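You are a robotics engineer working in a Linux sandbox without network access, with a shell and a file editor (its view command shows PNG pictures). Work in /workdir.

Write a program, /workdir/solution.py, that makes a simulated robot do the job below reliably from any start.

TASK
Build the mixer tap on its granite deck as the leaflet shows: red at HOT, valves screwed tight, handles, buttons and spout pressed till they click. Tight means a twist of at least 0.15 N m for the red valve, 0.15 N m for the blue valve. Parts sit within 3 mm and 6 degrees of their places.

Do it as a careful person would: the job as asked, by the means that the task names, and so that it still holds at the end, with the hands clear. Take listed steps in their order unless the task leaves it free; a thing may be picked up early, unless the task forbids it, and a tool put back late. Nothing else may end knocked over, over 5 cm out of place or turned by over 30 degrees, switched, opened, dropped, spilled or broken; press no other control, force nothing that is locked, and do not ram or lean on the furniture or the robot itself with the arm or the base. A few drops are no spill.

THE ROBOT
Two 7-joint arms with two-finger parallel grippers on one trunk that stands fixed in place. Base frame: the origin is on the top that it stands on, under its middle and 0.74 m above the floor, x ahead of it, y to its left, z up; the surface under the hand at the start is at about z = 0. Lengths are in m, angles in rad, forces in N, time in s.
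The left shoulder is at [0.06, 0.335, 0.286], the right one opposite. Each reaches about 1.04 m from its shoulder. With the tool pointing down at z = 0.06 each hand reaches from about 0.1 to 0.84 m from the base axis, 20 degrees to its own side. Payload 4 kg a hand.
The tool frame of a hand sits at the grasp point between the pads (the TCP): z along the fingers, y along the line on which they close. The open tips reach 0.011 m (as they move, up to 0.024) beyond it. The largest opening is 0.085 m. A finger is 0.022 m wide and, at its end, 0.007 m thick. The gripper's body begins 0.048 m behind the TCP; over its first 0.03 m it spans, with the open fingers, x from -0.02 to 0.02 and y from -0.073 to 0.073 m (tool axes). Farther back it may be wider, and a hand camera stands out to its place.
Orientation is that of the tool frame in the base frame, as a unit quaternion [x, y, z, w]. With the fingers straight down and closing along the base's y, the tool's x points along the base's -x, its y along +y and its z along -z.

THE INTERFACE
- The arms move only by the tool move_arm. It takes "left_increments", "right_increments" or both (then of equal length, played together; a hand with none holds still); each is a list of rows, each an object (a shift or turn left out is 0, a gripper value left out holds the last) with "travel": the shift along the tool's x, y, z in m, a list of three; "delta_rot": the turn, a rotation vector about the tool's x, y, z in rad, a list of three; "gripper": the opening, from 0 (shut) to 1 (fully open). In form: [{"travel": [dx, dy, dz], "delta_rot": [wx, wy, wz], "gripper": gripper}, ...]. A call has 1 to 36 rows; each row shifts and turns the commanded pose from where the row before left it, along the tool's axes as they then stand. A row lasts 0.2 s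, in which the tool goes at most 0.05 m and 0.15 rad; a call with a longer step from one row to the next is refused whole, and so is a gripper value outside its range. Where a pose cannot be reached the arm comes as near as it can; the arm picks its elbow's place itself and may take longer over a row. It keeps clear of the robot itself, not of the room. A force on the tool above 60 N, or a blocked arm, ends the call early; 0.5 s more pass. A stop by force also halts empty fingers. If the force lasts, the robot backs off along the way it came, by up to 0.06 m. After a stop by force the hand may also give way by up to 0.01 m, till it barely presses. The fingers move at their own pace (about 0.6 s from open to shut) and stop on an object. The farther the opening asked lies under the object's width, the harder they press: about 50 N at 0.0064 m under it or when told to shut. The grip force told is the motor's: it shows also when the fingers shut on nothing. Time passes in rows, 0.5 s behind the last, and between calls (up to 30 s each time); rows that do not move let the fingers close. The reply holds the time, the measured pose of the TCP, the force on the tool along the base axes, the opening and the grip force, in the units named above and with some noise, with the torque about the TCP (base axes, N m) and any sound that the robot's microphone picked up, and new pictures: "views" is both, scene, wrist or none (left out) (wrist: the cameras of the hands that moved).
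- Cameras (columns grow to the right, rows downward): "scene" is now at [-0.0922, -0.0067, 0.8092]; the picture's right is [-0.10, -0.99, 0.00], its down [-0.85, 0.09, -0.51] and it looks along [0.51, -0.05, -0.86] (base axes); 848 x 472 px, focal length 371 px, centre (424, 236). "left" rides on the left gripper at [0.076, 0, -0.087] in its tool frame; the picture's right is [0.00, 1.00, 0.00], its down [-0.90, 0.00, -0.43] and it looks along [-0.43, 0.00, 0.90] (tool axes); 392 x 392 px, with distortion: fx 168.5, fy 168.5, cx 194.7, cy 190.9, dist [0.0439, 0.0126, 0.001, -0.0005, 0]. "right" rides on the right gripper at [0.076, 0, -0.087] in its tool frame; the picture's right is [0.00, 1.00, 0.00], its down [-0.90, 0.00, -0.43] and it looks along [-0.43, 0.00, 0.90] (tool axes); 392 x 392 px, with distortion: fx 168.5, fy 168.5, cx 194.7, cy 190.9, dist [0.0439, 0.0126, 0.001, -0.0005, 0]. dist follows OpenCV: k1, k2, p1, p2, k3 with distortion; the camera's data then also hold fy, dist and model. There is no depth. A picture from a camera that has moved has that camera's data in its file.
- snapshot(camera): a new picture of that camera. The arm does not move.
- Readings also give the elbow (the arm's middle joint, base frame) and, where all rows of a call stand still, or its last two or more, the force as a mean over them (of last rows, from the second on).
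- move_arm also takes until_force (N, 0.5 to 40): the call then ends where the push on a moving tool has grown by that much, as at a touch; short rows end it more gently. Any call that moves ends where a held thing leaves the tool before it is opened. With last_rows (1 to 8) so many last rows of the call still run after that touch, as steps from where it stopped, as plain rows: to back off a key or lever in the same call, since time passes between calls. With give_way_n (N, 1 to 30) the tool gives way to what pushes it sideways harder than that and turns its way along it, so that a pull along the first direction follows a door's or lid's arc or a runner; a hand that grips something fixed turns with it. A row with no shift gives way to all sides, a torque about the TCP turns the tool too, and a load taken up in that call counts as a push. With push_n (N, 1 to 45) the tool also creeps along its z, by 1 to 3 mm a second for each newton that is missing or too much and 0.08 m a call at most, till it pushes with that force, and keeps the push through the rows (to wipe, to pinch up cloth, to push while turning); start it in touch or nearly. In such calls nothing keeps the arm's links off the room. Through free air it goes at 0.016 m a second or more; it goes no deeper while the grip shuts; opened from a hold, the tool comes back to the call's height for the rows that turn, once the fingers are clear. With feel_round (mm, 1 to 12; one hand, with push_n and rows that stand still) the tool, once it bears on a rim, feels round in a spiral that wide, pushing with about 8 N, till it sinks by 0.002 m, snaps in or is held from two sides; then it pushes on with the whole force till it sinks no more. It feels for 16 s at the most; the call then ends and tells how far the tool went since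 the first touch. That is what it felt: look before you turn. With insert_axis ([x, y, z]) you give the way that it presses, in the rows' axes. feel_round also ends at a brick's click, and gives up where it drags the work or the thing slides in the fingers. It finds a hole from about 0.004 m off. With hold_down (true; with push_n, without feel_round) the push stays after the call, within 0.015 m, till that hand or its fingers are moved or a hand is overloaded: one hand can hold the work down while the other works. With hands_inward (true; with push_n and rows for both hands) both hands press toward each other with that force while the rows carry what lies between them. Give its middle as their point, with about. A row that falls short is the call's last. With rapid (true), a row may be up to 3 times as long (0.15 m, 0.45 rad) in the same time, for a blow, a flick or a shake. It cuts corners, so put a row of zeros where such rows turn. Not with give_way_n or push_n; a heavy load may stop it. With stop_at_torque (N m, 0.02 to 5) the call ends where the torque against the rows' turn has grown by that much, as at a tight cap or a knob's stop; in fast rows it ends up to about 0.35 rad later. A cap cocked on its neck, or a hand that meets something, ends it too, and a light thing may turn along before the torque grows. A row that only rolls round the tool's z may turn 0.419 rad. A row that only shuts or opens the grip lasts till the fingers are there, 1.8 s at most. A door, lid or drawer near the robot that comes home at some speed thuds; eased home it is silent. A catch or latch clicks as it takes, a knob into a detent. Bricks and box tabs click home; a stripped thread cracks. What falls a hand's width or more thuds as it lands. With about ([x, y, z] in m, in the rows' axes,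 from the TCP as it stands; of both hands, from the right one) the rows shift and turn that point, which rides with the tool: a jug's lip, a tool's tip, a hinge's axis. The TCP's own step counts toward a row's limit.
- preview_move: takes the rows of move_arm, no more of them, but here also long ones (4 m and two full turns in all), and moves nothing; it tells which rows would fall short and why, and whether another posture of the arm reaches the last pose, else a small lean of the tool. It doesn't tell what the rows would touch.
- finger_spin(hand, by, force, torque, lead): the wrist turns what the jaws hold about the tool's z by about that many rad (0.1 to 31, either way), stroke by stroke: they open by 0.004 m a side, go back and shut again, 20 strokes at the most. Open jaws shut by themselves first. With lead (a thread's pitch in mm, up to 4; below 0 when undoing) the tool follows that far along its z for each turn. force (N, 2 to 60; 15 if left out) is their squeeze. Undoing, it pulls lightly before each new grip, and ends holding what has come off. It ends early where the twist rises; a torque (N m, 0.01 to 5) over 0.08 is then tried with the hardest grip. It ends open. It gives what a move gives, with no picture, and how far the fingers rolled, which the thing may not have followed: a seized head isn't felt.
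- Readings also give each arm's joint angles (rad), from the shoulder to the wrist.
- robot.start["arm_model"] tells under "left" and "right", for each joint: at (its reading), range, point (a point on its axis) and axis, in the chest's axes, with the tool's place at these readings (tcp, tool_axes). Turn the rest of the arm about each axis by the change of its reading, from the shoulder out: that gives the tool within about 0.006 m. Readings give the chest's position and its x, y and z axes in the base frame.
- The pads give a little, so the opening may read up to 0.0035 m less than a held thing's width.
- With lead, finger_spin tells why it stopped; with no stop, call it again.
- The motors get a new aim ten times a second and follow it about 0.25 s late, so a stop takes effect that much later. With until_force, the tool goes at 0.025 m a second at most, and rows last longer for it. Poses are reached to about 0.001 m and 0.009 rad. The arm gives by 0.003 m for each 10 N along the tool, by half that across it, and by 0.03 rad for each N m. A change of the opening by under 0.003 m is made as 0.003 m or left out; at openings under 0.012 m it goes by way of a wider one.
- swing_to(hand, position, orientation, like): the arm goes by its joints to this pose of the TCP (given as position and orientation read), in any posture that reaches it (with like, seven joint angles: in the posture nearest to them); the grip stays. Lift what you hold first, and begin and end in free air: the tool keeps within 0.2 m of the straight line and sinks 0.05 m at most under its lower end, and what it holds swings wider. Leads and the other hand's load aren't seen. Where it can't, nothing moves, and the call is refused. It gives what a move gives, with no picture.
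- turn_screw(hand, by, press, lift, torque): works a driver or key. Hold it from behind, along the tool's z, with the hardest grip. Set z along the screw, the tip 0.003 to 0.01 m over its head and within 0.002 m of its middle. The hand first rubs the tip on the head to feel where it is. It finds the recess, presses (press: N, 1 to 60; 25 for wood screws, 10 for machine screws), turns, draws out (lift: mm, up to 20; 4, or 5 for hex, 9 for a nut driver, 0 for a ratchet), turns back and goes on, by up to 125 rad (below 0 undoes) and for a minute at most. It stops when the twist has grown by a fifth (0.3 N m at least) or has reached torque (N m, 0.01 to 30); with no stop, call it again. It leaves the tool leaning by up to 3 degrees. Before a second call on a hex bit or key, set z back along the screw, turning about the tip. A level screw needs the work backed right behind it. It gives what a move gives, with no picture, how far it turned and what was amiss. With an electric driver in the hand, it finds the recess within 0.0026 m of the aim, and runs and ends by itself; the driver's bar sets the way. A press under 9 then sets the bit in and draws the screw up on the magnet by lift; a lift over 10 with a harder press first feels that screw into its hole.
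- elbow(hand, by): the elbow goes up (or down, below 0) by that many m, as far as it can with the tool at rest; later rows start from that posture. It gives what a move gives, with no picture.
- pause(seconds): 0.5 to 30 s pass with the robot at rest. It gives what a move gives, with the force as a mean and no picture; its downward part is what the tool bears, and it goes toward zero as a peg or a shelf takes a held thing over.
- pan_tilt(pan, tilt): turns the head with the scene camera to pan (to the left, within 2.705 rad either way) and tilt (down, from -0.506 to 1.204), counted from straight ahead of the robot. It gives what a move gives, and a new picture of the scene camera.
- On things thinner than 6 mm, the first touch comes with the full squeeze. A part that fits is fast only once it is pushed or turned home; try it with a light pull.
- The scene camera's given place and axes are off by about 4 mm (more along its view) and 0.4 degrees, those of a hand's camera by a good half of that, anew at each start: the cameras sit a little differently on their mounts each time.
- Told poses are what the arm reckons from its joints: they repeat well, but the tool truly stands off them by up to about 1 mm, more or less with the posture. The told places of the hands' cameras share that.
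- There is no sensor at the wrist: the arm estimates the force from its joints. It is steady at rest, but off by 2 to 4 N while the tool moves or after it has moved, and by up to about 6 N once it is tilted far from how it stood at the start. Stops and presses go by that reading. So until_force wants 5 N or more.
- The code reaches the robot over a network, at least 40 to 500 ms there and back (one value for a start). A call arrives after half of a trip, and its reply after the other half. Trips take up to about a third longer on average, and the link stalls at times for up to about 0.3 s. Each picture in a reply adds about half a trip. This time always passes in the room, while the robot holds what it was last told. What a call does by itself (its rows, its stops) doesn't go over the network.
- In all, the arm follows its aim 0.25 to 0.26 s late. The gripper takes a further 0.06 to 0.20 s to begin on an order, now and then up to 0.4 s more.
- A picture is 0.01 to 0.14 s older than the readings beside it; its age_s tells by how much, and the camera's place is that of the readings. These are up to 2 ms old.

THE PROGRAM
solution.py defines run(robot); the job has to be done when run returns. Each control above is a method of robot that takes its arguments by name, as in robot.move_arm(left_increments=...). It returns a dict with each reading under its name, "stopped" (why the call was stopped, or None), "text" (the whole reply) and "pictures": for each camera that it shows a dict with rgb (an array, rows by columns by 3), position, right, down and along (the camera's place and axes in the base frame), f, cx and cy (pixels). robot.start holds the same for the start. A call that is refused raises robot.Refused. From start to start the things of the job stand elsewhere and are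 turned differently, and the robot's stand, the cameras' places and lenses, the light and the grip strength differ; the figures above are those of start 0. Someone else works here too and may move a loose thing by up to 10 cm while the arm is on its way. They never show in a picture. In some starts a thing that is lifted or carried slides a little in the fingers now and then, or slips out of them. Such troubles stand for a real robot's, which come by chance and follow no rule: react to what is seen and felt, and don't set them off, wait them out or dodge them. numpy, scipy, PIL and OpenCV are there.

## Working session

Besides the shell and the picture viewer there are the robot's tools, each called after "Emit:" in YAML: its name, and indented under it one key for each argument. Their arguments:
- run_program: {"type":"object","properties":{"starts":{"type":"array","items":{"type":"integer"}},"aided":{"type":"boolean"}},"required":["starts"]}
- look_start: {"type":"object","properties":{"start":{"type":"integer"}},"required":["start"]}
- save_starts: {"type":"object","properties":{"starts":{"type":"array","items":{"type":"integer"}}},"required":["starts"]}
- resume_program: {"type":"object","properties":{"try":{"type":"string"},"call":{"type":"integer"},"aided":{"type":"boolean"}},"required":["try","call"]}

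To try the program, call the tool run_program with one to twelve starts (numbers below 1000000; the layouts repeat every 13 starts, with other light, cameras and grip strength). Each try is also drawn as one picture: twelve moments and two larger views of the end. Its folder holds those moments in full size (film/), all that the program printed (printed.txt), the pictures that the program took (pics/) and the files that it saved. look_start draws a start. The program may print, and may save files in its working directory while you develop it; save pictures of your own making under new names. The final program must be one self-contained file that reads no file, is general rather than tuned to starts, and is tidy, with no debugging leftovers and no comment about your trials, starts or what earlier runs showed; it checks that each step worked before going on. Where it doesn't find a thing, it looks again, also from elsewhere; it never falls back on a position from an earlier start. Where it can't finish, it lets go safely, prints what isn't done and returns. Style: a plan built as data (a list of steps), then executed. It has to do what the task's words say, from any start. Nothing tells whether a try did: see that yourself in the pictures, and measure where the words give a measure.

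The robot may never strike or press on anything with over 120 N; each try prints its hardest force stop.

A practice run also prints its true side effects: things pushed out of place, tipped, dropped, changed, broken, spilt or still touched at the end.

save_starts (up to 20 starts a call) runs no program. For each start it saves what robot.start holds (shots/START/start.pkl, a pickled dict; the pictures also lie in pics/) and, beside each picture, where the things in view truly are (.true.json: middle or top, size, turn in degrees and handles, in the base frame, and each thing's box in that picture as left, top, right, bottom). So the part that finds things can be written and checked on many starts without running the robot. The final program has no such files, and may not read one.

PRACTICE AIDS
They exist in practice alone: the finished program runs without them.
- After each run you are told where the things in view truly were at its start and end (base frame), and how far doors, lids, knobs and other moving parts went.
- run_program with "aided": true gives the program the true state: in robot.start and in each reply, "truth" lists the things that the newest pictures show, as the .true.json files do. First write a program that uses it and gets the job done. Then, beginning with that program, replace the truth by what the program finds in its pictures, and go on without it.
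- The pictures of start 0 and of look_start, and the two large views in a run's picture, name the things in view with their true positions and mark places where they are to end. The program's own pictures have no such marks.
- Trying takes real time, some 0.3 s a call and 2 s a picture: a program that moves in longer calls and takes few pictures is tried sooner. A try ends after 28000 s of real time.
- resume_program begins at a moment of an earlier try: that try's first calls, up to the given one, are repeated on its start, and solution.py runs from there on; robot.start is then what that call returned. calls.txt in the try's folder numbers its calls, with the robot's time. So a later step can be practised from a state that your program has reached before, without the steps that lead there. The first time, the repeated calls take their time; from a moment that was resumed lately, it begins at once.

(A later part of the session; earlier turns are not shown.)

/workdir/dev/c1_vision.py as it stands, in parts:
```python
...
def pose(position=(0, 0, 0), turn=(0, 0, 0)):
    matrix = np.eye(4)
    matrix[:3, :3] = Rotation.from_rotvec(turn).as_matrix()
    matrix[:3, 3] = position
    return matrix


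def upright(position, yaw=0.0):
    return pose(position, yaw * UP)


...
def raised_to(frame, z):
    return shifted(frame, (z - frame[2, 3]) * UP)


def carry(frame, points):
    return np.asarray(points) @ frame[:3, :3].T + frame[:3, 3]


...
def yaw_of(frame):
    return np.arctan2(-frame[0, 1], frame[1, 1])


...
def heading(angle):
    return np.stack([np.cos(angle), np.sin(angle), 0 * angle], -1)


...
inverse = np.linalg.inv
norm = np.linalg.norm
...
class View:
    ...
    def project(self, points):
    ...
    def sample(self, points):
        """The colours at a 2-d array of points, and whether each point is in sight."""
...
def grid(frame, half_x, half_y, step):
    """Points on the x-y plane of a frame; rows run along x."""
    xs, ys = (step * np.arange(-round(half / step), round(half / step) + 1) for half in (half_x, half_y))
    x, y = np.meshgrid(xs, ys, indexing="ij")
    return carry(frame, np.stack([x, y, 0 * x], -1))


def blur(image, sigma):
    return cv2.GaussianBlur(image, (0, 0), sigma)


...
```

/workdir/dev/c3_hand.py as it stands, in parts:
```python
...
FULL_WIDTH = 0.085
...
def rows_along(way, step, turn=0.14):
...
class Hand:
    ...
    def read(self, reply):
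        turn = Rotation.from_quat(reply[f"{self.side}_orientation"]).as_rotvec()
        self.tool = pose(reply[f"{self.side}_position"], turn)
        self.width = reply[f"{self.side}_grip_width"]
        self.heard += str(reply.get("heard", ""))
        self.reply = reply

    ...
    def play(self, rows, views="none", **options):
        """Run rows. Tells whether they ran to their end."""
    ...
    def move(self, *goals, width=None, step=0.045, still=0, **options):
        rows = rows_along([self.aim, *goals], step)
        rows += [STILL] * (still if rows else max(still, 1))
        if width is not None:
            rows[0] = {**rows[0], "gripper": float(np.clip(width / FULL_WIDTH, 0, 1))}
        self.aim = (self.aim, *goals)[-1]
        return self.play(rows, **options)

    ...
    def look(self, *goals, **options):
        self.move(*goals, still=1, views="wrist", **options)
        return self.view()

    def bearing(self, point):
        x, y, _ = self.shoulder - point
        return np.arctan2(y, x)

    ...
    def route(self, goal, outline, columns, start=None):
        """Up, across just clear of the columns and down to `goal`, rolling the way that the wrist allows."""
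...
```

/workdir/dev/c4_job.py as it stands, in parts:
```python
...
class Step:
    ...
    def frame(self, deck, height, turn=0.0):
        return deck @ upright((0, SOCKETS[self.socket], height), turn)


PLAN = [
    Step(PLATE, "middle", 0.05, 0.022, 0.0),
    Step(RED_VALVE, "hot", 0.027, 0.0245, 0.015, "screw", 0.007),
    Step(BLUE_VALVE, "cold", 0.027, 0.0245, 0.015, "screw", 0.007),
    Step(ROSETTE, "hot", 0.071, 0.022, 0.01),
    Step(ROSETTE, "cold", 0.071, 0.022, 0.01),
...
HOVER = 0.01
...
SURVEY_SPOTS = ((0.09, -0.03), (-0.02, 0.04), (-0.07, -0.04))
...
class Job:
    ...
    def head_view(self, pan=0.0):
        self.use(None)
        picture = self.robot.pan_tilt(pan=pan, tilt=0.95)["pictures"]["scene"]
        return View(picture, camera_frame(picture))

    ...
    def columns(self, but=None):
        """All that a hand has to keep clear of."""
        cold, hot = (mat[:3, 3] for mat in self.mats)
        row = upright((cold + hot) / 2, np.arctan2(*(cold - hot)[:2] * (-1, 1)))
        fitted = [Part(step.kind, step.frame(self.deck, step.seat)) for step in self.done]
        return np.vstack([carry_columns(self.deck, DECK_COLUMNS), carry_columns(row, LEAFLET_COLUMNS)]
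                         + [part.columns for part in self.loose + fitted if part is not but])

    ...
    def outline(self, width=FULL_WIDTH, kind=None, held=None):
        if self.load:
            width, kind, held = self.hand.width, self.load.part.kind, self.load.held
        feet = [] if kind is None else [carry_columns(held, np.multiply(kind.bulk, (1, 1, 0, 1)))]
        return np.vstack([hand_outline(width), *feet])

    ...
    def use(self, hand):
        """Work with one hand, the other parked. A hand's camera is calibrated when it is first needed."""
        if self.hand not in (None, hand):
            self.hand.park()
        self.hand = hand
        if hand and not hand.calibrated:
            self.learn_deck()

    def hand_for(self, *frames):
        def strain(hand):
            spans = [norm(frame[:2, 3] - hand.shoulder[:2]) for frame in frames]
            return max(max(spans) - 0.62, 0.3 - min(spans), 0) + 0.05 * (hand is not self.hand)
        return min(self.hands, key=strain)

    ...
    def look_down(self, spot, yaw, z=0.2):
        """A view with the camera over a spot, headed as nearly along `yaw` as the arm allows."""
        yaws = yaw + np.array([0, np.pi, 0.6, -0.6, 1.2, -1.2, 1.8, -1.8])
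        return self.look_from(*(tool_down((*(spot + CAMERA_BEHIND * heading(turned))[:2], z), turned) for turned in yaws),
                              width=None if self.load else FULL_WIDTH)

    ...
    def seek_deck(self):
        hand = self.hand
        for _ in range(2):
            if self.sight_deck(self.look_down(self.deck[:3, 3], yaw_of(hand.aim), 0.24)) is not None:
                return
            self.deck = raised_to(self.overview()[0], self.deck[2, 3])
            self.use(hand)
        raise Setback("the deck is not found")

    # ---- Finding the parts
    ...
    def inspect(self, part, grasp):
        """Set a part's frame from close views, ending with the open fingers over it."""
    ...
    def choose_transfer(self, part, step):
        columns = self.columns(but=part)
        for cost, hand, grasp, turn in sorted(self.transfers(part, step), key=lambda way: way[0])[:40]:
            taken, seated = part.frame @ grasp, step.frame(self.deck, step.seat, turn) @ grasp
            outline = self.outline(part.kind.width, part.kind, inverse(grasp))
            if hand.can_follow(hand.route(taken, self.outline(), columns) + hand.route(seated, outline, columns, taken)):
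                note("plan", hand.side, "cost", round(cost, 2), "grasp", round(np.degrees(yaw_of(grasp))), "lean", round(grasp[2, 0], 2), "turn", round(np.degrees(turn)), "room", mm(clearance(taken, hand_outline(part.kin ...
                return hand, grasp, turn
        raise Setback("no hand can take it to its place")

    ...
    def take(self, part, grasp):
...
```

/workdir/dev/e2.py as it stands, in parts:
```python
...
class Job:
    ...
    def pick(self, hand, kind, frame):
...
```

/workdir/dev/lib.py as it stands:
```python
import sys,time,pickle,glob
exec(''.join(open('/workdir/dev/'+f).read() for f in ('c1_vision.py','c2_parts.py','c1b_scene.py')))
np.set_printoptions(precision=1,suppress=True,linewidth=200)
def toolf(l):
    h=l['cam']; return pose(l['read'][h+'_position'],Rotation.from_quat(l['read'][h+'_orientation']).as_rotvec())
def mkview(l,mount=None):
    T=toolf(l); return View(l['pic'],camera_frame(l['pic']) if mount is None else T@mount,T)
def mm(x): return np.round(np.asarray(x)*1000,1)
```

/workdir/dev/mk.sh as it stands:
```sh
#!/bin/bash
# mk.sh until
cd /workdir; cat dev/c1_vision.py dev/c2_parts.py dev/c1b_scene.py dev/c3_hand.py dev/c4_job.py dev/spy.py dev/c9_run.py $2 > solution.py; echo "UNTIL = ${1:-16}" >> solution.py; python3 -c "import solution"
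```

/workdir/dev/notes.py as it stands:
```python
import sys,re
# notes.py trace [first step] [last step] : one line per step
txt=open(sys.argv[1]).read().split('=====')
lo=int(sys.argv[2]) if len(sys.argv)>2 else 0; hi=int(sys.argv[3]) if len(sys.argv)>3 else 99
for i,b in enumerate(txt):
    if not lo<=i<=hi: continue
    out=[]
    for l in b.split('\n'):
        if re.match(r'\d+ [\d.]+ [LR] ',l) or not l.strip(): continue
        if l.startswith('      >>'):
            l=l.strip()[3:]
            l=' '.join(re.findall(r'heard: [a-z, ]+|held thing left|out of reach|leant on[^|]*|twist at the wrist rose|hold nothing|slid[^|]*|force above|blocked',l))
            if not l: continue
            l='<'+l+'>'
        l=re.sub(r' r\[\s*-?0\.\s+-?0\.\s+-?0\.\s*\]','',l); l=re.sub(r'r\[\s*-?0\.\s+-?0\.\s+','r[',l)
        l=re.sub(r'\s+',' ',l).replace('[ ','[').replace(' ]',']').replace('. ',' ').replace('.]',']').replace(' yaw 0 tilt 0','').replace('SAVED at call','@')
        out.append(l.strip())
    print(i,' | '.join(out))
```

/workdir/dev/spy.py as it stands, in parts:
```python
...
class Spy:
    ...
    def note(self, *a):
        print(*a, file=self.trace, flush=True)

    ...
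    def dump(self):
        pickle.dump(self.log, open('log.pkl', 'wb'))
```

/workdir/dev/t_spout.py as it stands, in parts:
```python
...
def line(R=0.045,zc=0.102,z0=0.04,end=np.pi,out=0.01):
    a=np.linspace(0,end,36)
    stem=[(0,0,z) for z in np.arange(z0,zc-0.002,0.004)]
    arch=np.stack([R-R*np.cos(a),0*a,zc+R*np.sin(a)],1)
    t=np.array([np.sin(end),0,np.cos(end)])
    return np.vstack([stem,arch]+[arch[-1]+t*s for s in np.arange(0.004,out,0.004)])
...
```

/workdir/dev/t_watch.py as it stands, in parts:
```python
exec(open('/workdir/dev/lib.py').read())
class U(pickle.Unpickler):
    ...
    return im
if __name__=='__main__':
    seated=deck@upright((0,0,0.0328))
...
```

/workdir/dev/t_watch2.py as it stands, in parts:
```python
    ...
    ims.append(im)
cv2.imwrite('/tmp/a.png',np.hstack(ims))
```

```bash
cd /workdir; for s in 0 9; do grep -B2 -A1 "held thing left" runs/020_start$s/trace.txt | grep -v "^in hand" | sed -E 's/ tilt.* F / F /; s/ T \[[^]]*\]//' | cut -c1-170; done; grep -B3 "SETBACK it slipped" runs/020_start2/trace.txt | grep -v "^in hand"| sed -E 's/ tilt.* F / F /; s/ T \[[^]]*\]//' | cut -c1-170; python3 - <<'EOF'
import pickle
for s,name in ((0,'collar'),(2,'red valve'),(9,'rosette')):
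    L=pickle.load(open(f'/workdir/runs/020_start{s}/log.pkl','rb'))
    last=None
    for i,l in enumerate(L):
        t=[(t['centre'],t['yaw'],t['tilt']) for t in l['read'].get('truth') or [] if name in t['name']][-1:]
        if t and t!=last and l['tag'] in name: print(s,i,l['n'],t); last=t
for s in (0,2,8,11,17):
    L=pickle.load(open(f'/workdir/runs/020_start{s}/log.pkl','rb'))
    print(s,[(l['tag'][:3],t['centre'][2],t['tilt']) for l in L[15:36] for t in l['read'].get('truth') or [] if 'plate' in t['name'] and t['centre'][2]>.07][::3])
EOF
```

```text
299 632.6 R 2   [ 612.1 -292.7   74.8] yaw -167.7 F [0.9, 0.1, -0.7] w 0.0415 49.8 J7 0.2  
300 634.6 R 13   [ 525.3 -214.8  219.6] yaw 171.7 F [0.5, -0.6, -0.4] w 0.0 34.2 J7 -0.3 pic87 
      >> heard: thud | stopped in row 8 (right hand): the held thing left the tool
SETBACK it slipped out of the fingers
45 89.6 R 2   [ 722.1 -362.6   68.5] yaw -132.6 F [-1.6, 0.1, -2.8] w 0.0559 36.8 J7 0.9  
46 91.0 R 18   [ 717.3 -359.   161.4] yaw -134.5 F [-0.6, 0.5, -0.5] w 0.0 28.3 J7 0.8 pic20 
      >> stopped in row 4 (right hand): the held thing left the tool
SETBACK it slipped out of the fingers
--
185 496.2 R 2   [ 650.8 -246.9   62.3] yaw -161.7 F [0.1, 0.2, -0.9] w 0.052 36.8 J7 0.1  
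186 497.9 R 16   [ 625.5 -228.8  180. ] yaw -154.2 F [-1.7, 1.0, 0.8] w 0.0 25.1 J7 0.2 pic53 
      >> heard: thud | stopped in row 5 (right hand): the held thing left the tool
SETBACK it slipped out of the fingers
89 167.1 R 2   [ 492.6 -337.2   82. ] yaw -155.9 F [-0.3, 0.3, 0.3] w 0.0224 2.1 J7 0.3  
90 169.9 R 10   [426.7 -78.8 149.5] yaw -111.5 F [0.1, 0.9, 1.5] w 0.008 44.6 J7 0.4 pic35 
SETBACK it slipped out of the fingers
0 0 5 [([0.612, -0.291, 0.024], 131.0, 0)]
0 86 298 [([0.612, -0.292, 0.024], 131.0, 0)]
0 87 300 [([0.602, -0.302, 0.024], -26.0, 180)]
2 0 5 [([0.493, -0.337, 0.04], 83.0, 0)]
2 35 90 [([0.42, -0.095, 0.116], 135.0, 54)]
2 36 92 [([0.412, -0.16, 0.012], -37.0, 90)]
9 0 5 [([0.651, -0.247, 0.014], 137.0, 0)]
9 53 186 [([0.653, -0.256, 0.014], 137.0, 0)]
9 63 207 [([0.654, -0.256, 0.014], 136.0, 0)]
9 64 209 [([0.397, -0.071, 0.156], -144.0, 0)]
9 65 214 [([0.398, -0.07, 0.088], -149.0, 0)]
0 [('cov', 0.139, 0), ('red', 0.089, 5), ('red', 0.089, 5), ('blu', 0.089, 5), ('blu', 0.089, 5), ('ros', 0.088, 4)]
2 [('cov', 0.138, 0), ('red', 0.09, 5)]
8 [('cov', 0.138, 0), ('red', 0.089, 5)]
11 [('cov', 0.138, 0), ('red', 0.089, 5), ('red', 0.089, 5), ('blu', 0.089, 5), ('blu', 0.089, 5), ('ros', 0.089, 4)]
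17 [('cov', 0.138, 0), ('red', 0.096, 5)]
```

```bash
cd /workdir; for s in 0 3 6 9 11 12 17; do echo -n "$s: "; python3 dev/notes.py runs/020_start$s/trace.txt 10 16 | awk '{n=gsub(/snap/,"snap"); printf "%s:%d ",$1,n}'; python3 dev/notes.py runs/020_start$s/trace.txt 16 16 | grep -oE "watch[^|]*|foot [^|]*" | tr '\n' ' '; echo; done; python3 dev/notes.py runs/020_start3/trace.txt 13 13 | cut -c200-700; python3 - <<'EOF'
import re,glob,numpy as np
for s in (0,2,3,5,6,7,8,9,10,11,12,17):
    out=[]
    for i,b in enumerate(open(f'/workdir/runs/020_start{s}/trace.txt').read().split('=====')):
        v=[(np.array(m[0].split(),float),int(m[1])) for m in re.findall(r'in hand.*TRUE \[([^\]]*)\] yaw \S+ tilt (\d+)',b)]
        if len(v)>1 and (np.abs(v[-1][0]-v[-2][0])[2]>1.2 or (v[-1][1]>1 and i<16)): out.append((i,v[-2][0].tolist(),v[-1][0].tolist(),v[-1][1]))
    f=re.findall(r' w 0\.05\d+ ([\d.]+) ',open(f'/workdir/runs/020_start{s}/trace.txt').read())
    print(s,'grip',max(map(float,f)),out)
EOF
```

```text
0: 10:1 11:1 12:1 13:1 14:0 
3: 10:1 11:1 12:1 13:1 14:0 15:0 16:1 watch 0.45 [-0.8 -1.8 0.8] r[2.2] [0.8 0 0]  foot 31.4  foot 29.5  
6: 10:1 11:1 12:1 13:1 14:0 15:0 16:1 watch 0.6 [-1.4 -0.7 0.1] r[-3.6] [-0.6 0 -2]  foot 30.4  foot 29.9  
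9: 10:1 11:1 12:1 13:1 14:0 15:0 16:1 watch 0.45 [0.7 -0.2 -0.8] r[0.4] [-0.3 -0 1]  foot 32.4  foot 30.2  
11: 10:1 11:1 12:1 13:1 14:0 15:0 16:1 watch 0.45 [0.2 -1.3 -0.9] r[1.1] [-6.5 0 -2]  foot 30.6  foot 29.2  
12: 10:1 11:1 12:1 13:1 14:0 15:0 16:1 watch 0.45 [-0.9 0.6 -0.6] r[-7.2] [0.6 -0 -2]  foot 31.2  foot 29.2  
17: 10:1 11:1 12:1 13:1 14:0 15:0 16:1 watch 0.6 [-0.6 -0.3 1] r[-3.1] [0.6 -0 -1]  foot 30.9  foot 29.0  
 [-0.1 -0.4 -0.9] 0.54 TRUE [-0.4 -1 -0.2] yaw -1 tilt 0 | deck [-0.6 1.3 0.6] r[-3.5] | in hand [1.4 0.3 -0.1] 0.52 TRUE [-1 -0.7 0.7] yaw -1 tilt 0 | foot 80.9 | foot 80.7 | <heard: snap > | touched 77.2 | pressed 77.2 | deck [-0.1 0.2 0.6] r[-0.2] | check [-0.6 -0 2.7] 0.42 TRUE [-0.9 -1.5 0.6] yaw 26 tilt 0 | @ 310
0 grip 50.1 []
2 grip 45.0 []
3 grip 38.1 [(10, [-1.0, 0.3, -0.1], [-0.5, -1.2, -0.2], 2)]
5 grip 38.1 []
6 grip 45.1 [(12, [-1.9, -1.1, -0.7], [-2.2, -1.2, -1.3], 2)]
7 grip 38.2 []
8 grip 40.6 []
9 grip 37.0 []
10 grip 49.6 []
11 grip 44.5 []
12 grip 46.2 []
17 grip 42.2 []
```

```bash
cd /workdir; cat > dev/crop.py <<'EOF'
exec(open('/workdir/dev/lib.py').read())
def crops(L,name,idx,n=3,half=0.045,k=300,pick=None):
    out=[]
    for i in idx:
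        l=L[i]
        if l['cam']=='scene': continue
        T=[t for t in l['read'].get('truth') or [] if name in t['name'] and (pick is None or pick(t))]
        if not T: continue
        v=mkview(l); c=np.array(T[0]['centre']); p=v.project(c); r=int(half*168/norm(c-v.eye))+2
        if not(r<p[0]<392-r and r<p[1]<240): continue
        im=l['pic']['rgb'][int(p[1])-r:int(p[1])+r,int(p[0])-r:int(p[0])+r,::-1]
        im=cv2.resize((255*(im/255.)**.8).astype(np.uint8),(k,k),interpolation=cv2.INTER_CUBIC)
        cv2.putText(im,f"{i} t{T[0]['tilt']} z{c[2]}",(3,14),0,0.45,(0,255,255),1); out.append(im)
    out=out[:n]
    return out+[np.zeros((k,k,3),np.uint8)]*(n-len(out))
if __name__=='__main__':
    a=crops(pickle.load(open('/workdir/runs/020_start0/log.pkl','rb')),'collar',range(88,100),4)
    b=crops(pickle.load(open('/workdir/runs/020_start2/log.pkl','rb')),'red valve',range(36,48),4)
    cv2.imwrite('/tmp/a.png',np.vstack([np.hstack(a),np.hstack(b)]))
EOF
python3 dev/crop.py
```

```text
Traceback (most recent call last):
  File "/workdir/dev/crop.py", line 17, in <module>
    a=crops(pickle.load(open('/workdir/runs/020_start0/log.pkl','rb')),'collar',range(88,100),4)
  File "/workdir/dev/crop.py", line 5, in crops
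    l=L[i]
      ~^^^
IndexError: list index out of range
```

View /tmp/a.png

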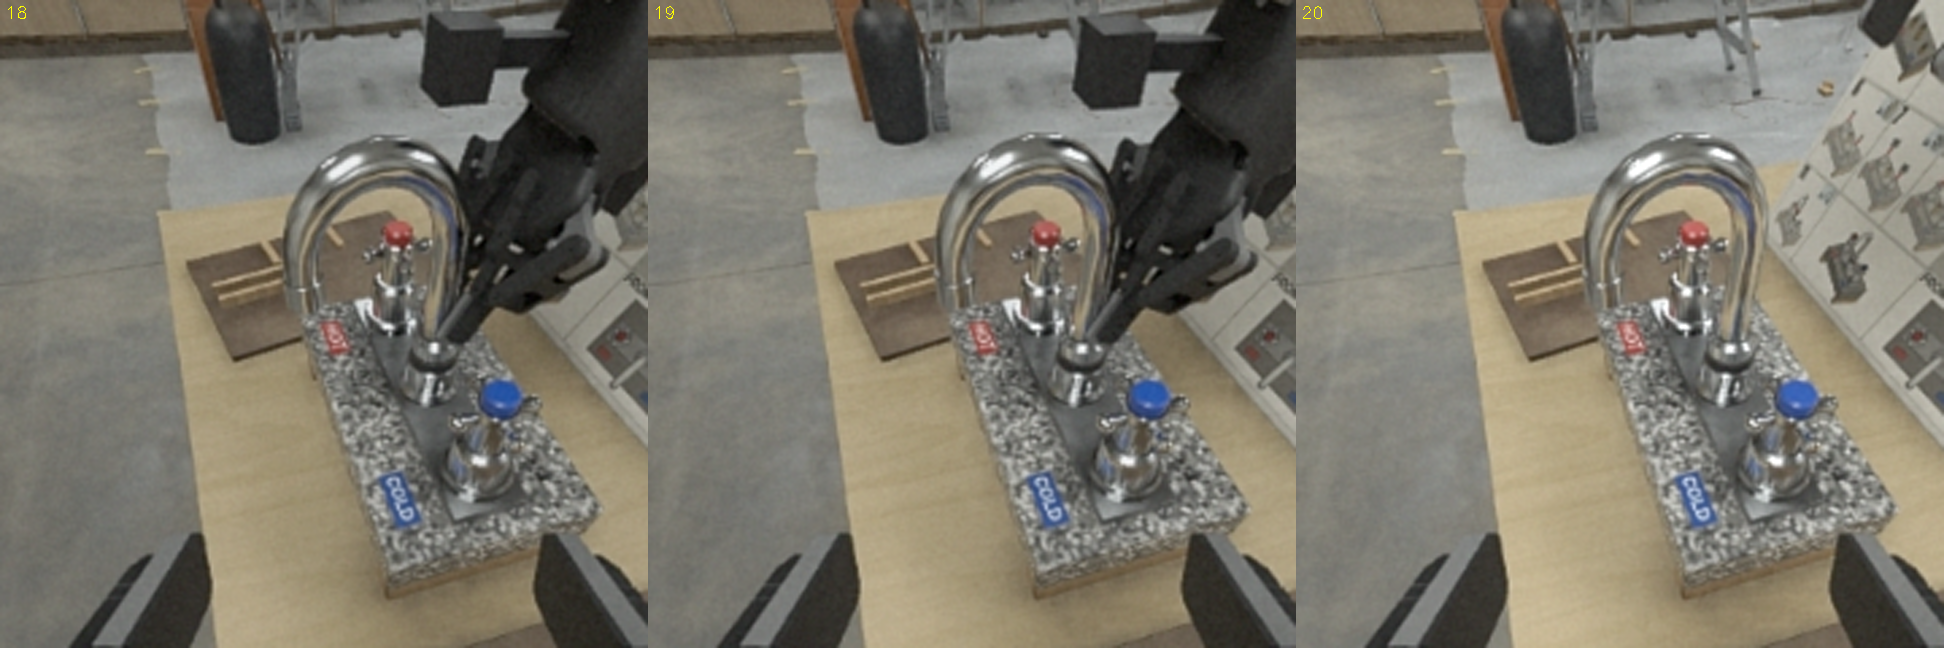

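```bash
cd /workdir; python3 - <<'EOF'
def sub(path, pairs):
    s=open(path).read()
    for a,b in pairs:
        assert s.count(a)==1,(path,a,s.count(a))
        s=s.replace(a,b)
    open(path,'w').write(s)
sub('dev/c4_job.py',[("""            taken, seated = part.frame @ grasp, step.frame(self.deck, step.seat, turn) @ grasp
""","""            self.use(hand)
            taken, seated = part.frame @ grasp, step.frame(self.deck, step.seat, turn) @ grasp
""")])
EOF
cat > dev/x2.py <<'EOF'


def experiment(job):
    rng = np.random.default_rng(int(abs(job.deck[0, 3]) * 1e5))
    for step in PLAN[1:]:
        SPY.tag = 'drop ' + step.kind.name
        note('=====', step)
        try:
            part = max((p for p in job.loose if p.kind is step.kind), key=lambda part: carry(inverse(job.deck), part.frame[:3, 3])[0])
            hand, grasp, turn = job.choose_transfer(part, step)
            if not job.inspect(part, grasp):
                job.loose.remove(part)
                continue
            job.take(part, grasp)
            over = step.frame(job.deck, step.entry + HOVER, turn) @ inverse(job.load.held)
            rows = rows_along([hand.aim, *hand.route(over, job.outline(), job.columns())], 0.045)
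            k = int(rng.integers(0, min(6, len(rows) - 1)))
            rows = rows[:k + 3]
            rows[k] = {**rows[k], 'gripper': (step.kind.width + 0.006) / FULL_WIDTH}
            hand.play(rows)
            hand.aim = hand.tool
            job.load = None
            hand.look(raised_to(hand.aim, 0.22), width=FULL_WIDTH)
            note('dropped', k)
        except Setback as e:
            note('SETBACK', e)
            job.load = None
            job.hand.move(raised_to(job.hand.aim, 0.22), width=FULL_WIDTH)
    SPY.tag = 'head'
    job.head_view()
    known = {}
    for i, mat in enumerate(job.mats):
        SPY.tag = f'survey{i}'
        job.loose = []
        job.use(job.hand_for(mat, job.deck))
        outward = np.sign(carry(inverse(job.deck), mat[:3, 3])[1])
        for x, y in SURVEY_SPOTS:
            job.look_down(carry(mat, (x, y * outward, 0)), yaw_of(mat) + outward * np.pi / 2)
    things = SPY.last['truth'] + [t for l in SPY.log[-7:] for t in l['read']['truth']]
    things = list({(t['name'], tuple(t['centre'])): t for t in things if t['tilt'] > 8}.values())
    for t in sorted(things, key=lambda t: t['centre'][1]):
        SPY.tag = 'close ' + t['name'] + str(t['centre'])
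        spot = np.array(t['centre'])
        try:
            job.use(job.hand_for(pose(spot), job.deck))
            for d in (-0.5, 0.9):
                yaw = job.hand.bearing(spot) + d
                job.look_down(spot - 0.03 * heading(yaw), yaw, 0.07 + spot[2])
        except Setback as e:
            note('SETBACK', e)
    pickle.dump((job.deck, job.mats, [h.mount for h in job.hands]), open('held.pkl', 'wb'))
EOF
dev/mk.sh 16 dev/x2.py
```

```text
(no output)
```

Emit:
run_program:
  starts: [3,10,11,8]
  aided: true

```text
start 3: the program ran to its end; ended at 387 s after 228 calls; force stops 0; side effects: none; picture: runs/021_start3/film.png
truly, at the start (base frame, m): granite tap deck middle [0.454, -0.142, 0.062], turned 125.0 degrees; cover plate middle [0.74, -0.372, 0.022], turned -138.0 degrees; flat rosette middle [0.737, -0.2, 0.014], turned 132.0 degrees; bell shroud middle [0.395, 0.12, 0.024], turned 131.0 degrees; spline sleeve middle [0.35, 0.171, 0.017], turned 131.0 degrees; flat rosette middle [0.681, -0.25, 0.014], turned 132.0 degrees; bell shroud middle [0.342, 0.074, 0.024], turned 131.0 degrees; spline sleeve middle [0.305, 0.131, 0.017], turned 131.0 degrees; tall spout collar middle [0.627, -0.312, 0.024], turned 132.0 degrees; spout bush middle [0.598, -0.385, 0.014], turned 132.0 degrees; red valve middle [0.727, -0.297, 0.04], turned 132.0 degrees; cross handle middle [0.28, 0.03, 0.026], turned 131.0 degrees; red button middle [0.262, 0.18, 0.018], turned 131.0 degrees; blue valve middle [0.779, -0.251, 0.04], turned 132.0 degrees; cross handle middle [0.22, -0.023, 0.026], turned 131.0 degrees; blue button middle [0.305, 0.218, 0.018], turned 131.0 degrees
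truly, at the end (base frame, m):

start 10: the program ran to its end; ended at 387 s after 230 calls; force stops 0; side effects: none; picture: runs/021_start10/film.png
truly, at the start (base frame, m): granite tap deck middle [0.475, 0.042, 0.062], turned 93.0 degrees; cover plate middle [0.505, -0.333, 0.022], turned 176.0 degrees; flat rosette middle [0.626, -0.211, 0.014], turned 86.0 degrees; bell shroud middle [0.614, 0.273, 0.024], turned 89.0 degrees; spline sleeve middle [0.616, 0.341, 0.017], turned 89.0 degrees; flat rosette middle [0.552, -0.205, 0.014], turned 86.0 degrees; bell shroud middle [0.544, 0.275, 0.024], turned 89.0 degrees; spline sleeve middle [0.556, 0.342, 0.017], turned 89.0 degrees; tall spout collar middle [0.469, -0.21, 0.024], turned 86.0 degrees; spout bush middle [0.397, -0.239, 0.014], turned 86.0 degrees; red valve middle [0.55, -0.271, 0.04], turned 86.0 degrees; cross handle middle [0.469, 0.285, 0.026], turned 89.0 degrees; red button middle [0.557, 0.407, 0.018], turned 89.0 degrees; blue valve middle [0.619, -0.276, 0.04], turned 86.0 degrees; cross handle middle [0.389, 0.287, 0.026], turned 89.0 degrees; blue button middle [0.614, 0.406, 0.018], turned 89.0 degrees
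truly, at the end (base frame, m):

start 11: the program ran to its end; ended at 373 s after 230 calls; force stops 0; side effects: none; picture: runs/021_start11/film.png
truly, at the start (base frame, m): granite tap deck middle [0.484, -0.128, 0.062], turned 128.0 degrees; cover plate middle [0.692, -0.405, 0.022], turned -137.0 degrees; flat rosette middle [0.684, -0.232, 0.014], turned 133.0 degrees; bell shroud middle [0.387, 0.058, 0.024], turned 135.0 degrees; spline sleeve middle [0.339, 0.106, 0.017], turned 135.0 degrees; flat rosette middle [0.629, -0.284, 0.014], turned 133.0 degrees; bell shroud middle [0.338, 0.009, 0.024], turned 135.0 degrees; spline sleeve middle [0.297, 0.064, 0.017], turned 135.0 degrees; tall spout collar middle [0.577, -0.348, 0.024], turned 133.0 degrees; spout bush middle [0.551, -0.422, 0.014], turned 133.0 degrees; red valve middle [0.677, -0.33, 0.04], turned 133.0 degrees; cross handle middle [0.279, -0.039, 0.026], turned 135.0 degrees; red button middle [0.251, 0.11, 0.018], turned 135.0 degrees; blue valve middle [0.728, -0.282, 0.04], turned 133.0 degrees; cross handle middle [0.223, -0.095, 0.026], turned 135.0 degrees; blue button middle [0.291, 0.15, 0.018], turned 135.0 degrees
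truly, at the end (base frame, m): granite tap deck middle [0.484, -0.128, 0.062], turned 128.0 degrees; cover plate middle [0.693, -0.405, 0.022], turned -137.0 degrees; flat rosette middle [0.654, -0.252, 0.014], turned 122.0 degrees; bell shroud middle [0.414, 0.021, 0.02], turned 94.0 degrees; spline sleeve middle [0.337, 0.106, 0.017], turned 136.0 degrees; flat rosette middle [0.623, -0.297, 0.014], turned 138.0 degrees; bell shroud middle [0.373, -0.014, 0.024], turned 101.0 degrees; spline sleeve middle [0.395, 0.155, 0.007], turned 132.0 degrees; tall spout collar middle [0.532, -0.308, 0.02], turned 46.0 degrees; red valve middle [0.679, -0.341, 0.044], turned 140.0 degrees; cross handle middle [0.291, -0.127, 0.017], turned -91.0 degrees; red button middle [0.281, 0.032, 0.017], turned 120.0 degrees; blue valve middle [0.727, -0.283, 0.04], turned 139.0 degrees; cross handle middle [0.13, -0.084, 0.019], turned -49.0 degrees; blue button middle [0.288, 0.148, 0.018], turned 125.0 degrees; swan neck spout middle [0.289, 0.05, 0.023], turned -37.0 degrees

start 8: the program ran to its end; ended at 457 s after 254 calls; force stops 0; side effects: none; picture: runs/021_start8/film.png
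truly, at the start (base frame, m): granite tap deck middle [0.487, -0.025, 0.062], turned 85.0 degrees; cover plate middle [0.421, -0.403, 0.022], turned -178.0 degrees; flat rosette middle [0.528, -0.268, 0.014], turned 92.0 degrees; bell shroud middle [0.566, 0.216, 0.024], turned 92.0 degrees; spline sleeve middle [0.563, 0.284, 0.017], turned 92.0 degrees; flat rosette middle [0.453, -0.271, 0.014], turned 92.0 degrees; bell shroud middle [0.496, 0.214, 0.024], turned 92.0 degrees; spline sleeve middle [0.503, 0.282, 0.017], turned 92.0 degrees; tall spout collar middle [0.372, -0.285, 0.024], turned 92.0 degrees; spout bush middle [0.303, -0.322, 0.014], turned 92.0 degrees; red valve middle [0.459, -0.336, 0.04], turned 92.0 degrees; cross handle middle [0.42, 0.219, 0.026], turned 92.0 degrees; red button middle [0.501, 0.347, 0.018], turned 92.0 degrees; blue valve middle [0.529, -0.334, 0.04], turned 92.0 degrees; cross handle middle [0.34, 0.216, 0.026], turned 92.0 degrees; blue button middle [0.558, 0.349, 0.018], turned 92.0 degrees
truly, at the end (base frame, m): granite tap deck middle [0.487, -0.025, 0.062], turned 85.0 degrees; cover plate middle [0.421, -0.403, 0.022], turned -178.0 degrees; flat rosette middle [0.523, -0.282, 0.014], turned 92.0 degrees; bell shroud middle [0.568, 0.076, 0.088], turned 64.0 degrees; spline sleeve middle [0.559, 0.16, 0.007], turned 7.0 degrees; flat rosette middle [0.452, -0.271, 0.014], turned 93.0 degrees; bell shroud middle [0.45, 0.141, 0.021], turned 151.0 degrees; spline sleeve middle [0.505, 0.214, 0.017], turned 68.0 degrees; tall spout collar middle [0.34, -0.233, 0.022], turned 132.0 degrees; spout bush middle [0.303, -0.321, 0.014], turned 94.0 degrees; red valve middle [0.496, -0.303, 0.021], turned 68.0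 degrees; cross handle middle [0.414, 0.208, 0.026], turned 82.0 degrees; red button middle [0.433, 0.267, 0.02], turned -26.0 degrees; blue valve middle [0.641, -0.258, 0.012], turned 163.0 degrees; cross handle middle [0.469, 0.092, 0.09], turned 86.0 degrees; blue button middle [0.542, 0.278, 0.017], turned 67.0 degrees
```

```bash
cd /workdir; python3 - <<'EOF'
import pickle,re,collections,numpy as np
R=collections.defaultdict(list)
for s in (3,10,11,8):
    L=pickle.load(open(f'/workdir/runs/021_start{s}/log.pkl','rb'))
    K={}
    for l in L:
        if l['tag'].startswith(('head','survey','close')):
            for t in l['read'].get('truth') or []: K[(t['name'],tuple(np.round(t['centre'],2)))]=t
    for t in K.values():
        if not re.search('deck|board|leaflet|plate',t['name']): R[t['name'].split()[-1]].append((t['tilt'],int(t['centre'][2]*1000)))
for k,v in R.items(): print(k,sorted(v))
print({k:v for k,v in t.items()})
EOF
python3 dev/odd.py 021 | sed 's/thud,* *//g' | cut -c1-500; tail -3 runs/021_start3/trace.txt | cut -c1-200
```

```text
rosette [(0, 14), (0, 14), (0, 14), (0, 14)]
shroud [(0, 88), (0, 88), (3, 24), (17, 20), (90, 21)]
sleeve [(0, 17), (0, 17), (90, 7), (90, 7)]
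collar [(90, 20), (157, 22)]
bush [(0, 14), (0, 14)]
valve [(0, 40), (25, 44), (90, 12), (90, 21)]
handle [(0, 26), (0, 90), (169, 19), (180, 17)]
button [(0, 17), (0, 18), (90, 20), (180, 17)]
{'name': 'bell shroud', 'centre': [0.568, 0.076, 0.088], 'size': [0.041, 0.041, 0.03], 'yaw': 64.0, 'tilt': 0, 'foot_top_z': [0.073, 0.103]}
3 > 1 red valve : || 2 blue valve : || 5 shroud : || 9 cross handl: || 13 collar : || 14 bush : 
8 > 3 rosette : INHAND [-1. -1.7 -1. ] r[ 0. -0. -0.] 0.21 TRUE [ -3.2 -12.7 -6.4] yaw 2 tilt 0, SETBACK the fingers did not close on it || 4 rosette : || 7 sleeve : || 11 red button : || 13 collar : || 14 bush : 
10 > 1 red valve : || 2 blue valve : || 4 rosette : || 5 shroud : || 9 cross handl: || 14 bush : 
11 > 4 rosette : INHAND [-1.3 0.6 -1.5] r[-0. 0. 0.] 0.38 TRUE [-13.3 -6.2 -8.1] yaw 7 tilt 0, SETBACK the fingers did not close on it || 5 shroud : || 6 shroud : || 7 sleeve : || 13 collar : || 15 spout : 
224 382.5 R 13  [85.0] [ 800.  -282.9  198.7] yaw -47.2 tilt [237.3  20.4] F [-0.8, 2.3, -1.3] T [-0.46, -0.23, 0.05] w 0.0851 0.0 J7 2.2 pic92 
226 384.8 R 5  [85.0] [ 765. -409.  200.] yaw -47.9 tilt [141.6 -10.9] F [0.9, 1.7, 2.9] T [-0.29, 0.24, 0.17] w 0.0851 0.0 J7 2.3 pic93 
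228 386.8 R 4  [85.0] [ 674.  -382.4  199.8] yaw -48.2 tilt [-1.   2.6] F [0.4, 1.7, -1.0] T [-0.21, -0.12, 0.08] w 0.0851 0.0 J7 2.3 pic94 
```

```bash
cd /workdir; cat > dev/crop.py <<'EOF'
exec(open('/workdir/dev/lib.py').read())
import re
out=[]
for s in (8,11):
    L=pickle.load(open(f'/workdir/runs/021_start{s}/log.pkl','rb'))
    for i,l in enumerate(L):
        if not l['tag'].startswith('close') or l['cam']=='scene': continue
        c=np.array(eval(l['tag'][l['tag'].index('['):]))
        if 'spout' in l['tag'] and 'collar' not in l['tag']: continue
        v=mkview(l); p=v.project(c); r=int(0.04*168/norm(c-v.eye))
        if norm(p-(196,150))>110: continue
        im=l['pic']['rgb'][max(int(p[1])-r,0):int(p[1])+r,int(p[0])-r:int(p[0])+r,::-1]
        im=cv2.resize((255*(im/255.)**.8).astype(np.uint8),(250,250),interpolation=cv2.INTER_CUBIC)
        t=[t for t in l['read']['truth'] if t['centre']==c.tolist()]
        cv2.putText(im,f"{s}:{i} t{t[0]['tilt'] if t else '?'}",(3,14),0,0.45,(0,255,255),1); out.append(im)
while len(out)%6: out.append(out[0]*0)
cv2.imwrite('/tmp/b1.png',np.vstack([np.hstack(out[i:i+6]) for i in range(0,len(out),6)]))
EOF
python3 dev/crop.py
```

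```text
(no output)
```

View /tmp/b1.png

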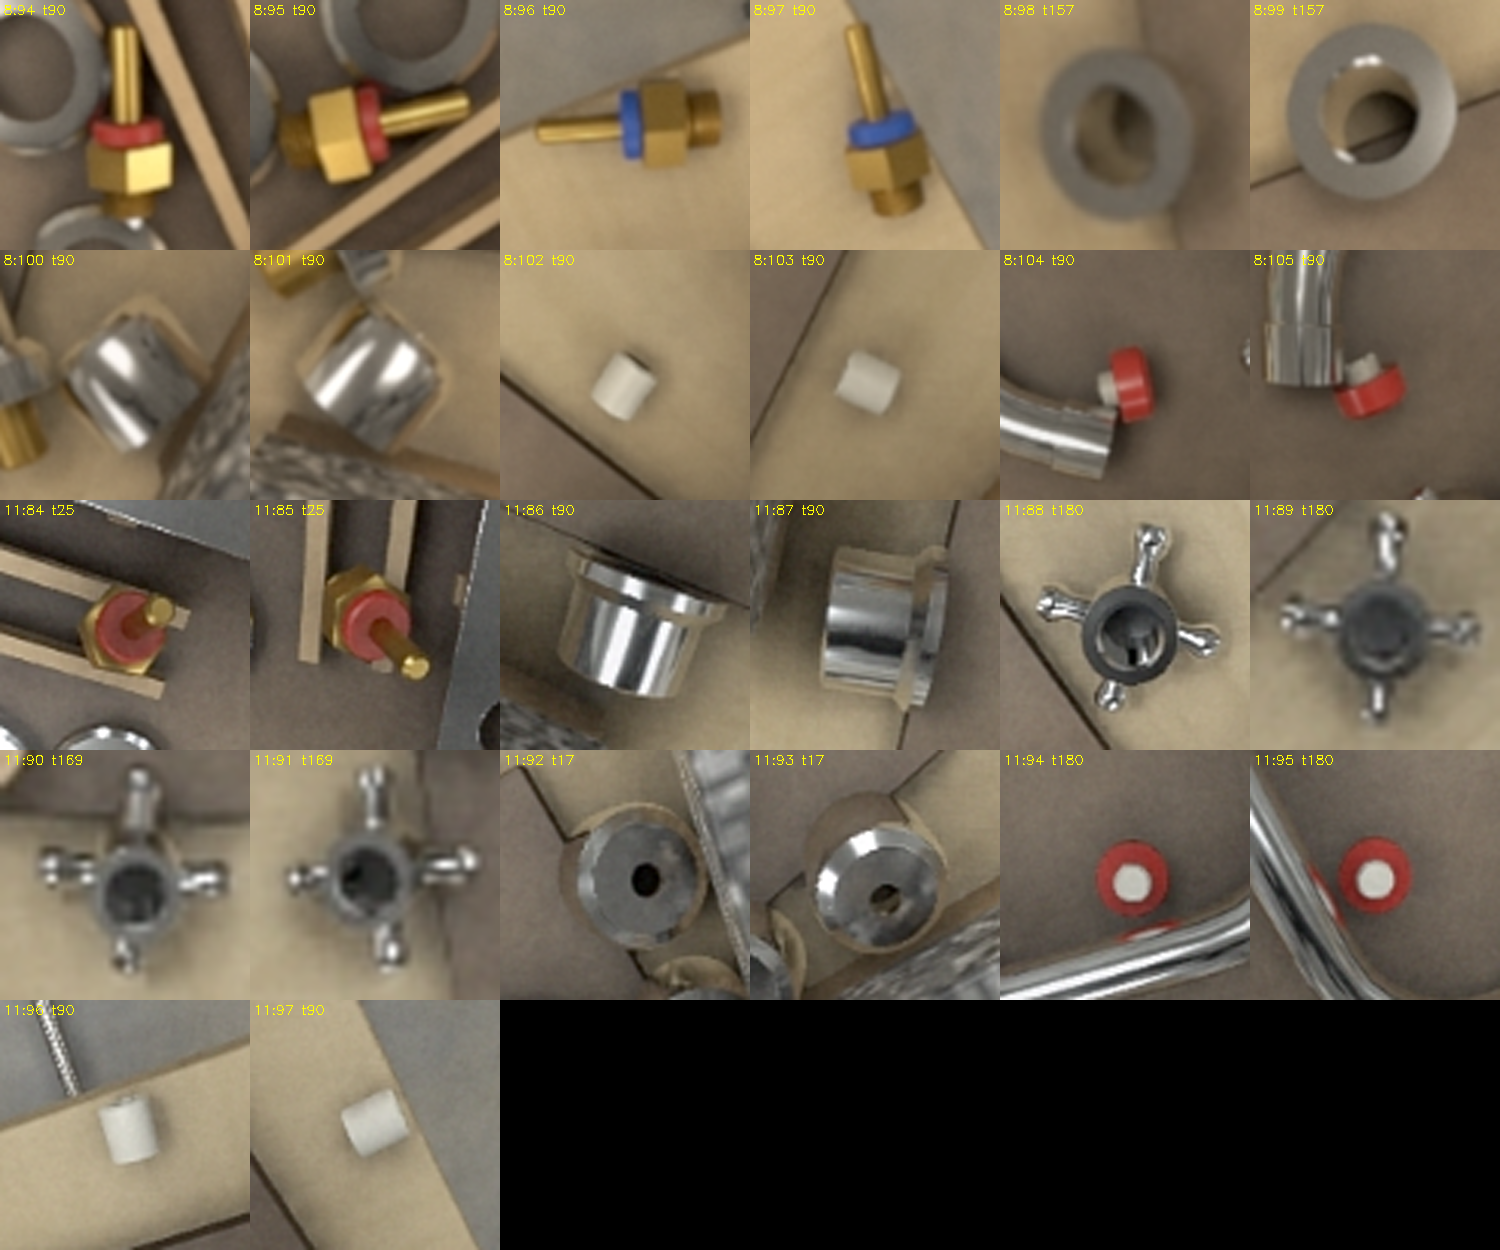

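```bash
cd /workdir; cat > dev/crop2.py <<'EOF'
exec(open('/workdir/dev/lib.py').read())
out=[]; sizes={}
for s,i,az in ((8,94,0),(8,100,0),(8,104,0),(11,87,0),(11,88,0),(8,99,0)):
    L=pickle.load(open(f'/workdir/runs/021_start{s}/log.pkl','rb')); deck,mats,mounts=pickle.load(open(f'/workdir/runs/021_start{s}/held.pkl','rb'))
    for t in L[0]['read']['truth']: sizes[t['name']]=t['size']
    l=L[i]; c=np.array(eval(l['tag'][l['tag'].index('['):])); v=mkview(l,mounts[l['cam']=='right'])
    t=[t for t in l['read']['truth'] if t['centre']==c.tolist()][0]
    print(s,i,t['name'],t['yaw'],t['tilt'],t['size'],mm(v.eye-c))
    ang=np.radians(t['yaw'])
    col,_=v.sample(grid(upright(c,ang),0.03,0.03,1.2e-4)); im=np.clip(255*(np.maximum(col,0)/255)**.8,0,255).astype(np.uint8)[...,::-1].copy()
    for k in range(-6,7):
        p=int(250+k*5/0.12); n=20 if k%2==0 else 9
        cv2.line(im,(0,p),(n,p),(0,0,255)); cv2.line(im,(p,0),(p,n),(0,0,255))
    cv2.drawMarker(im,(250,250),(0,255,0),markerSize=10); out.append(im)
print(sizes)
cv2.imwrite('/tmp/b2.png',np.vstack([np.hstack(out[:3]),np.hstack(out[3:])]))
EOF
python3 dev/crop2.py
```

```text
8 94 red valve 68.0 90 [0.028, 0.025, 0.056] [ 27.6 -12.3 158. ]
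8 100 bell shroud 151.0 90 [0.041, 0.041, 0.03] [ 27.2  11.9 163.3]
8 104 red button -26.0 90 [0.022, 0.022, 0.016] [ 23.6 -19.4 157.3]
11 87 tall spout collar 46.0 90 [0.042, 0.042, 0.03] [ 16.1  24.6 156.9]
11 88 cross handle -91.0 180 [0.058, 0.058, 0.033] [ 28.    7.4 157.7]
8 99 tall spout collar 132.0 157 [0.042, 0.042, 0.03] [  9.2  27.6 157.8]
{'granite tap deck': [0.28, 0.16, 0.123], 'cover plate': [0.244, 0.056, 0.01], 'flat rosette': [0.052, 0.052, 0.01], 'bell shroud': [0.041, 0.041, 0.03], 'spline sleeve': [0.015, 0.015, 0.016], 'tall spout collar': [0.042, 0.042, 0.03], 'spout bush': [0.037, 0.037, 0.01], 'red valve': [0.028, 0.025, 0.056], 'cross handle': [0.058, 0.058, 0.033], 'red button': [0.022, 0.022, 0.016], 'blue valve': [0.028, 0.025, 0.056], 'blue button': [0.022, 0.022, 0.016]}
```

View /tmp/b2.png

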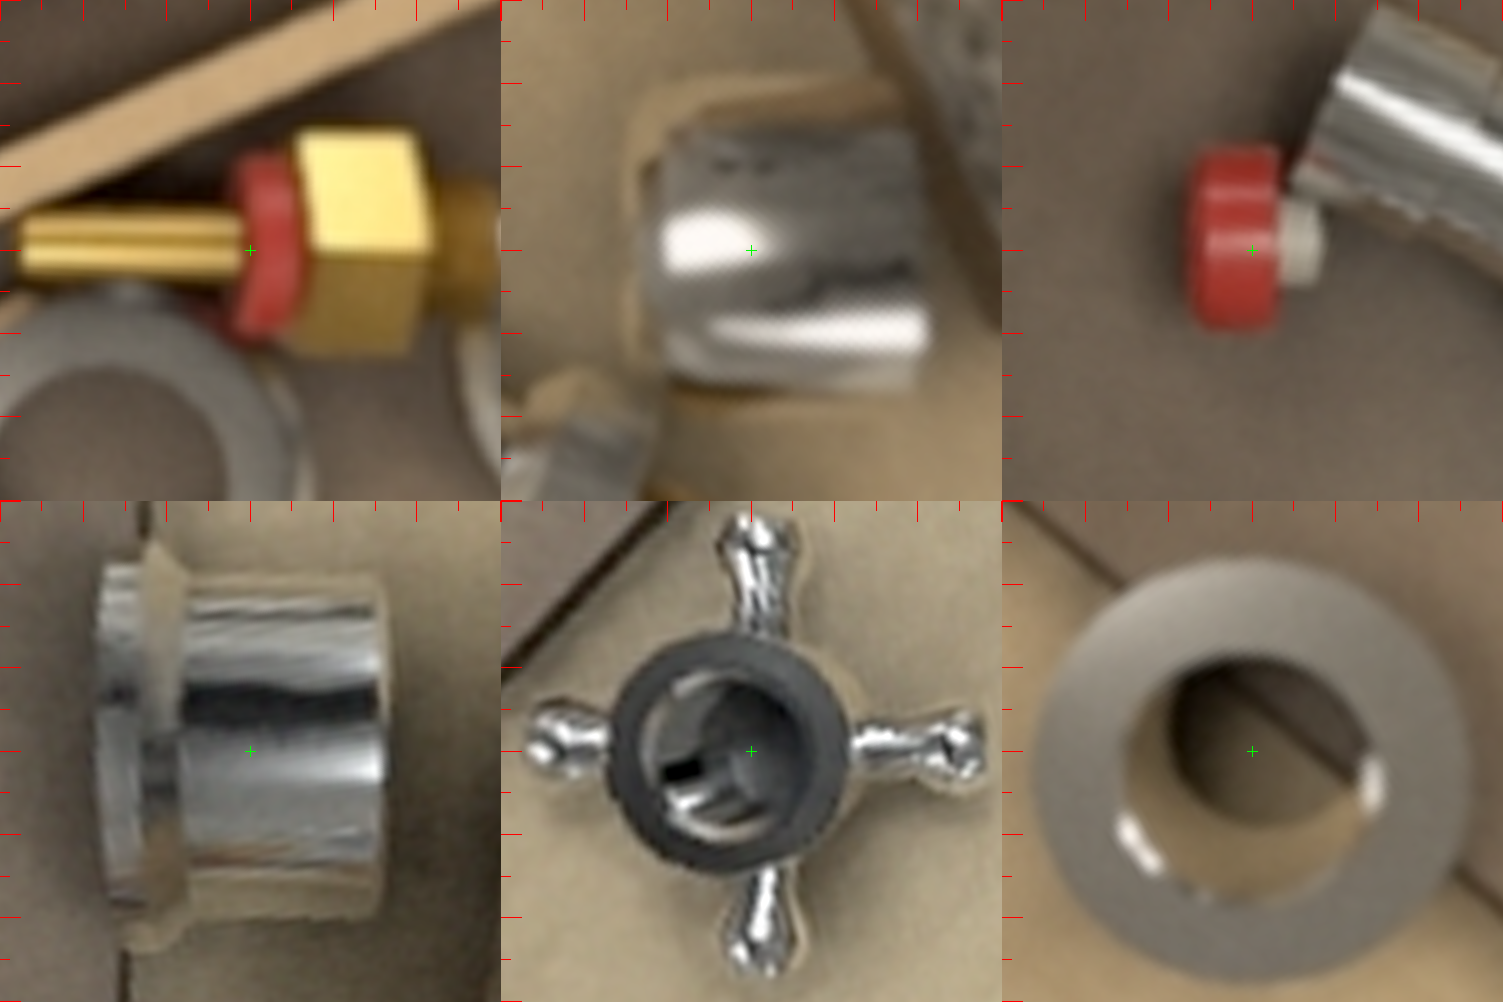

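```bash
cd /workdir; cat > dev/t_stray.py <<'EOF'
exec(open('/workdir/dev/lib.py').read())
def data(s):
    L=pickle.load(open(f'/workdir/runs/021_start{s}/log.pkl','rb')); deck,mats,mounts=pickle.load(open(f'/workdir/runs/021_start{s}/held.pkl','rb'))
    V=lambda l: mkview(l,mounts[l['cam']=='right'])
    return L,deck,mats,V
if __name__=='__main__':
    rows=[]
    for s,m in ((8,0),(11,0),(3,1),(10,1)):
        L,deck,mats,V=data(s)
        views=[V(l) for l in L if l['tag']==f'survey{m}'][-3:]
        P=grid(raised_to(mats[m],0.02),0.21,0.2,0.001)
        A=[];S=[]
        for v in views:
            c,seen=v.sample(P); c=np.log(np.maximum(blur(c,1),0)+12); a=c[...,0]-c[...,2]
            A.append(np.where(seen,a,np.nan)); S.append(np.where(seen[...,None],np.exp(c),np.nan))
            print(s,np.percentile(a[seen],[5,25,50,75,95]).round(2).tolist(),end=' ')
        print()
        col=np.nan_to_num(np.nanmean(S,0))[...,::-1]; a=np.nan_to_num(np.nanmean(A,0))
        rows.append(np.vstack([col.clip(0,255).astype(np.uint8),cv2.applyColorMap((np.clip((a+0.1)/0.9,0,1)*255).astype(np.uint8),cv2.COLORMAP_TURBO)]))
    cv2.imwrite('/tmp/b3.png',np.hstack(rows))
EOF
python3 dev/t_stray.py 2>/dev/null
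```

```text
8 [0.17, 0.35, 0.39, 0.43, 0.47] 8 [0.19, 0.36, 0.42, 0.43, 0.47] 8 [0.15, 0.33, 0.39, 0.44, 0.47] 
11 [0.05, 0.23, 0.26, 0.32, 0.36] 11 [0.04, 0.24, 0.29, 0.32, 0.36] 11 [0.03, 0.22, 0.26, 0.32, 0.36] 
3 [0.1, 0.16, 0.38, 0.4, 0.46] 3 [0.12, 0.18, 0.38, 0.4, 0.45] 3 [0.12, 0.27, 0.39, 0.43, 0.5] 
10 [0.01, 0.19, 0.27, 0.3, 0.34] 10 [-0.0, 0.06, 0.24, 0.3, 0.34] 10 [0.01, 0.18, 0.26, 0.3, 0.35] 
```

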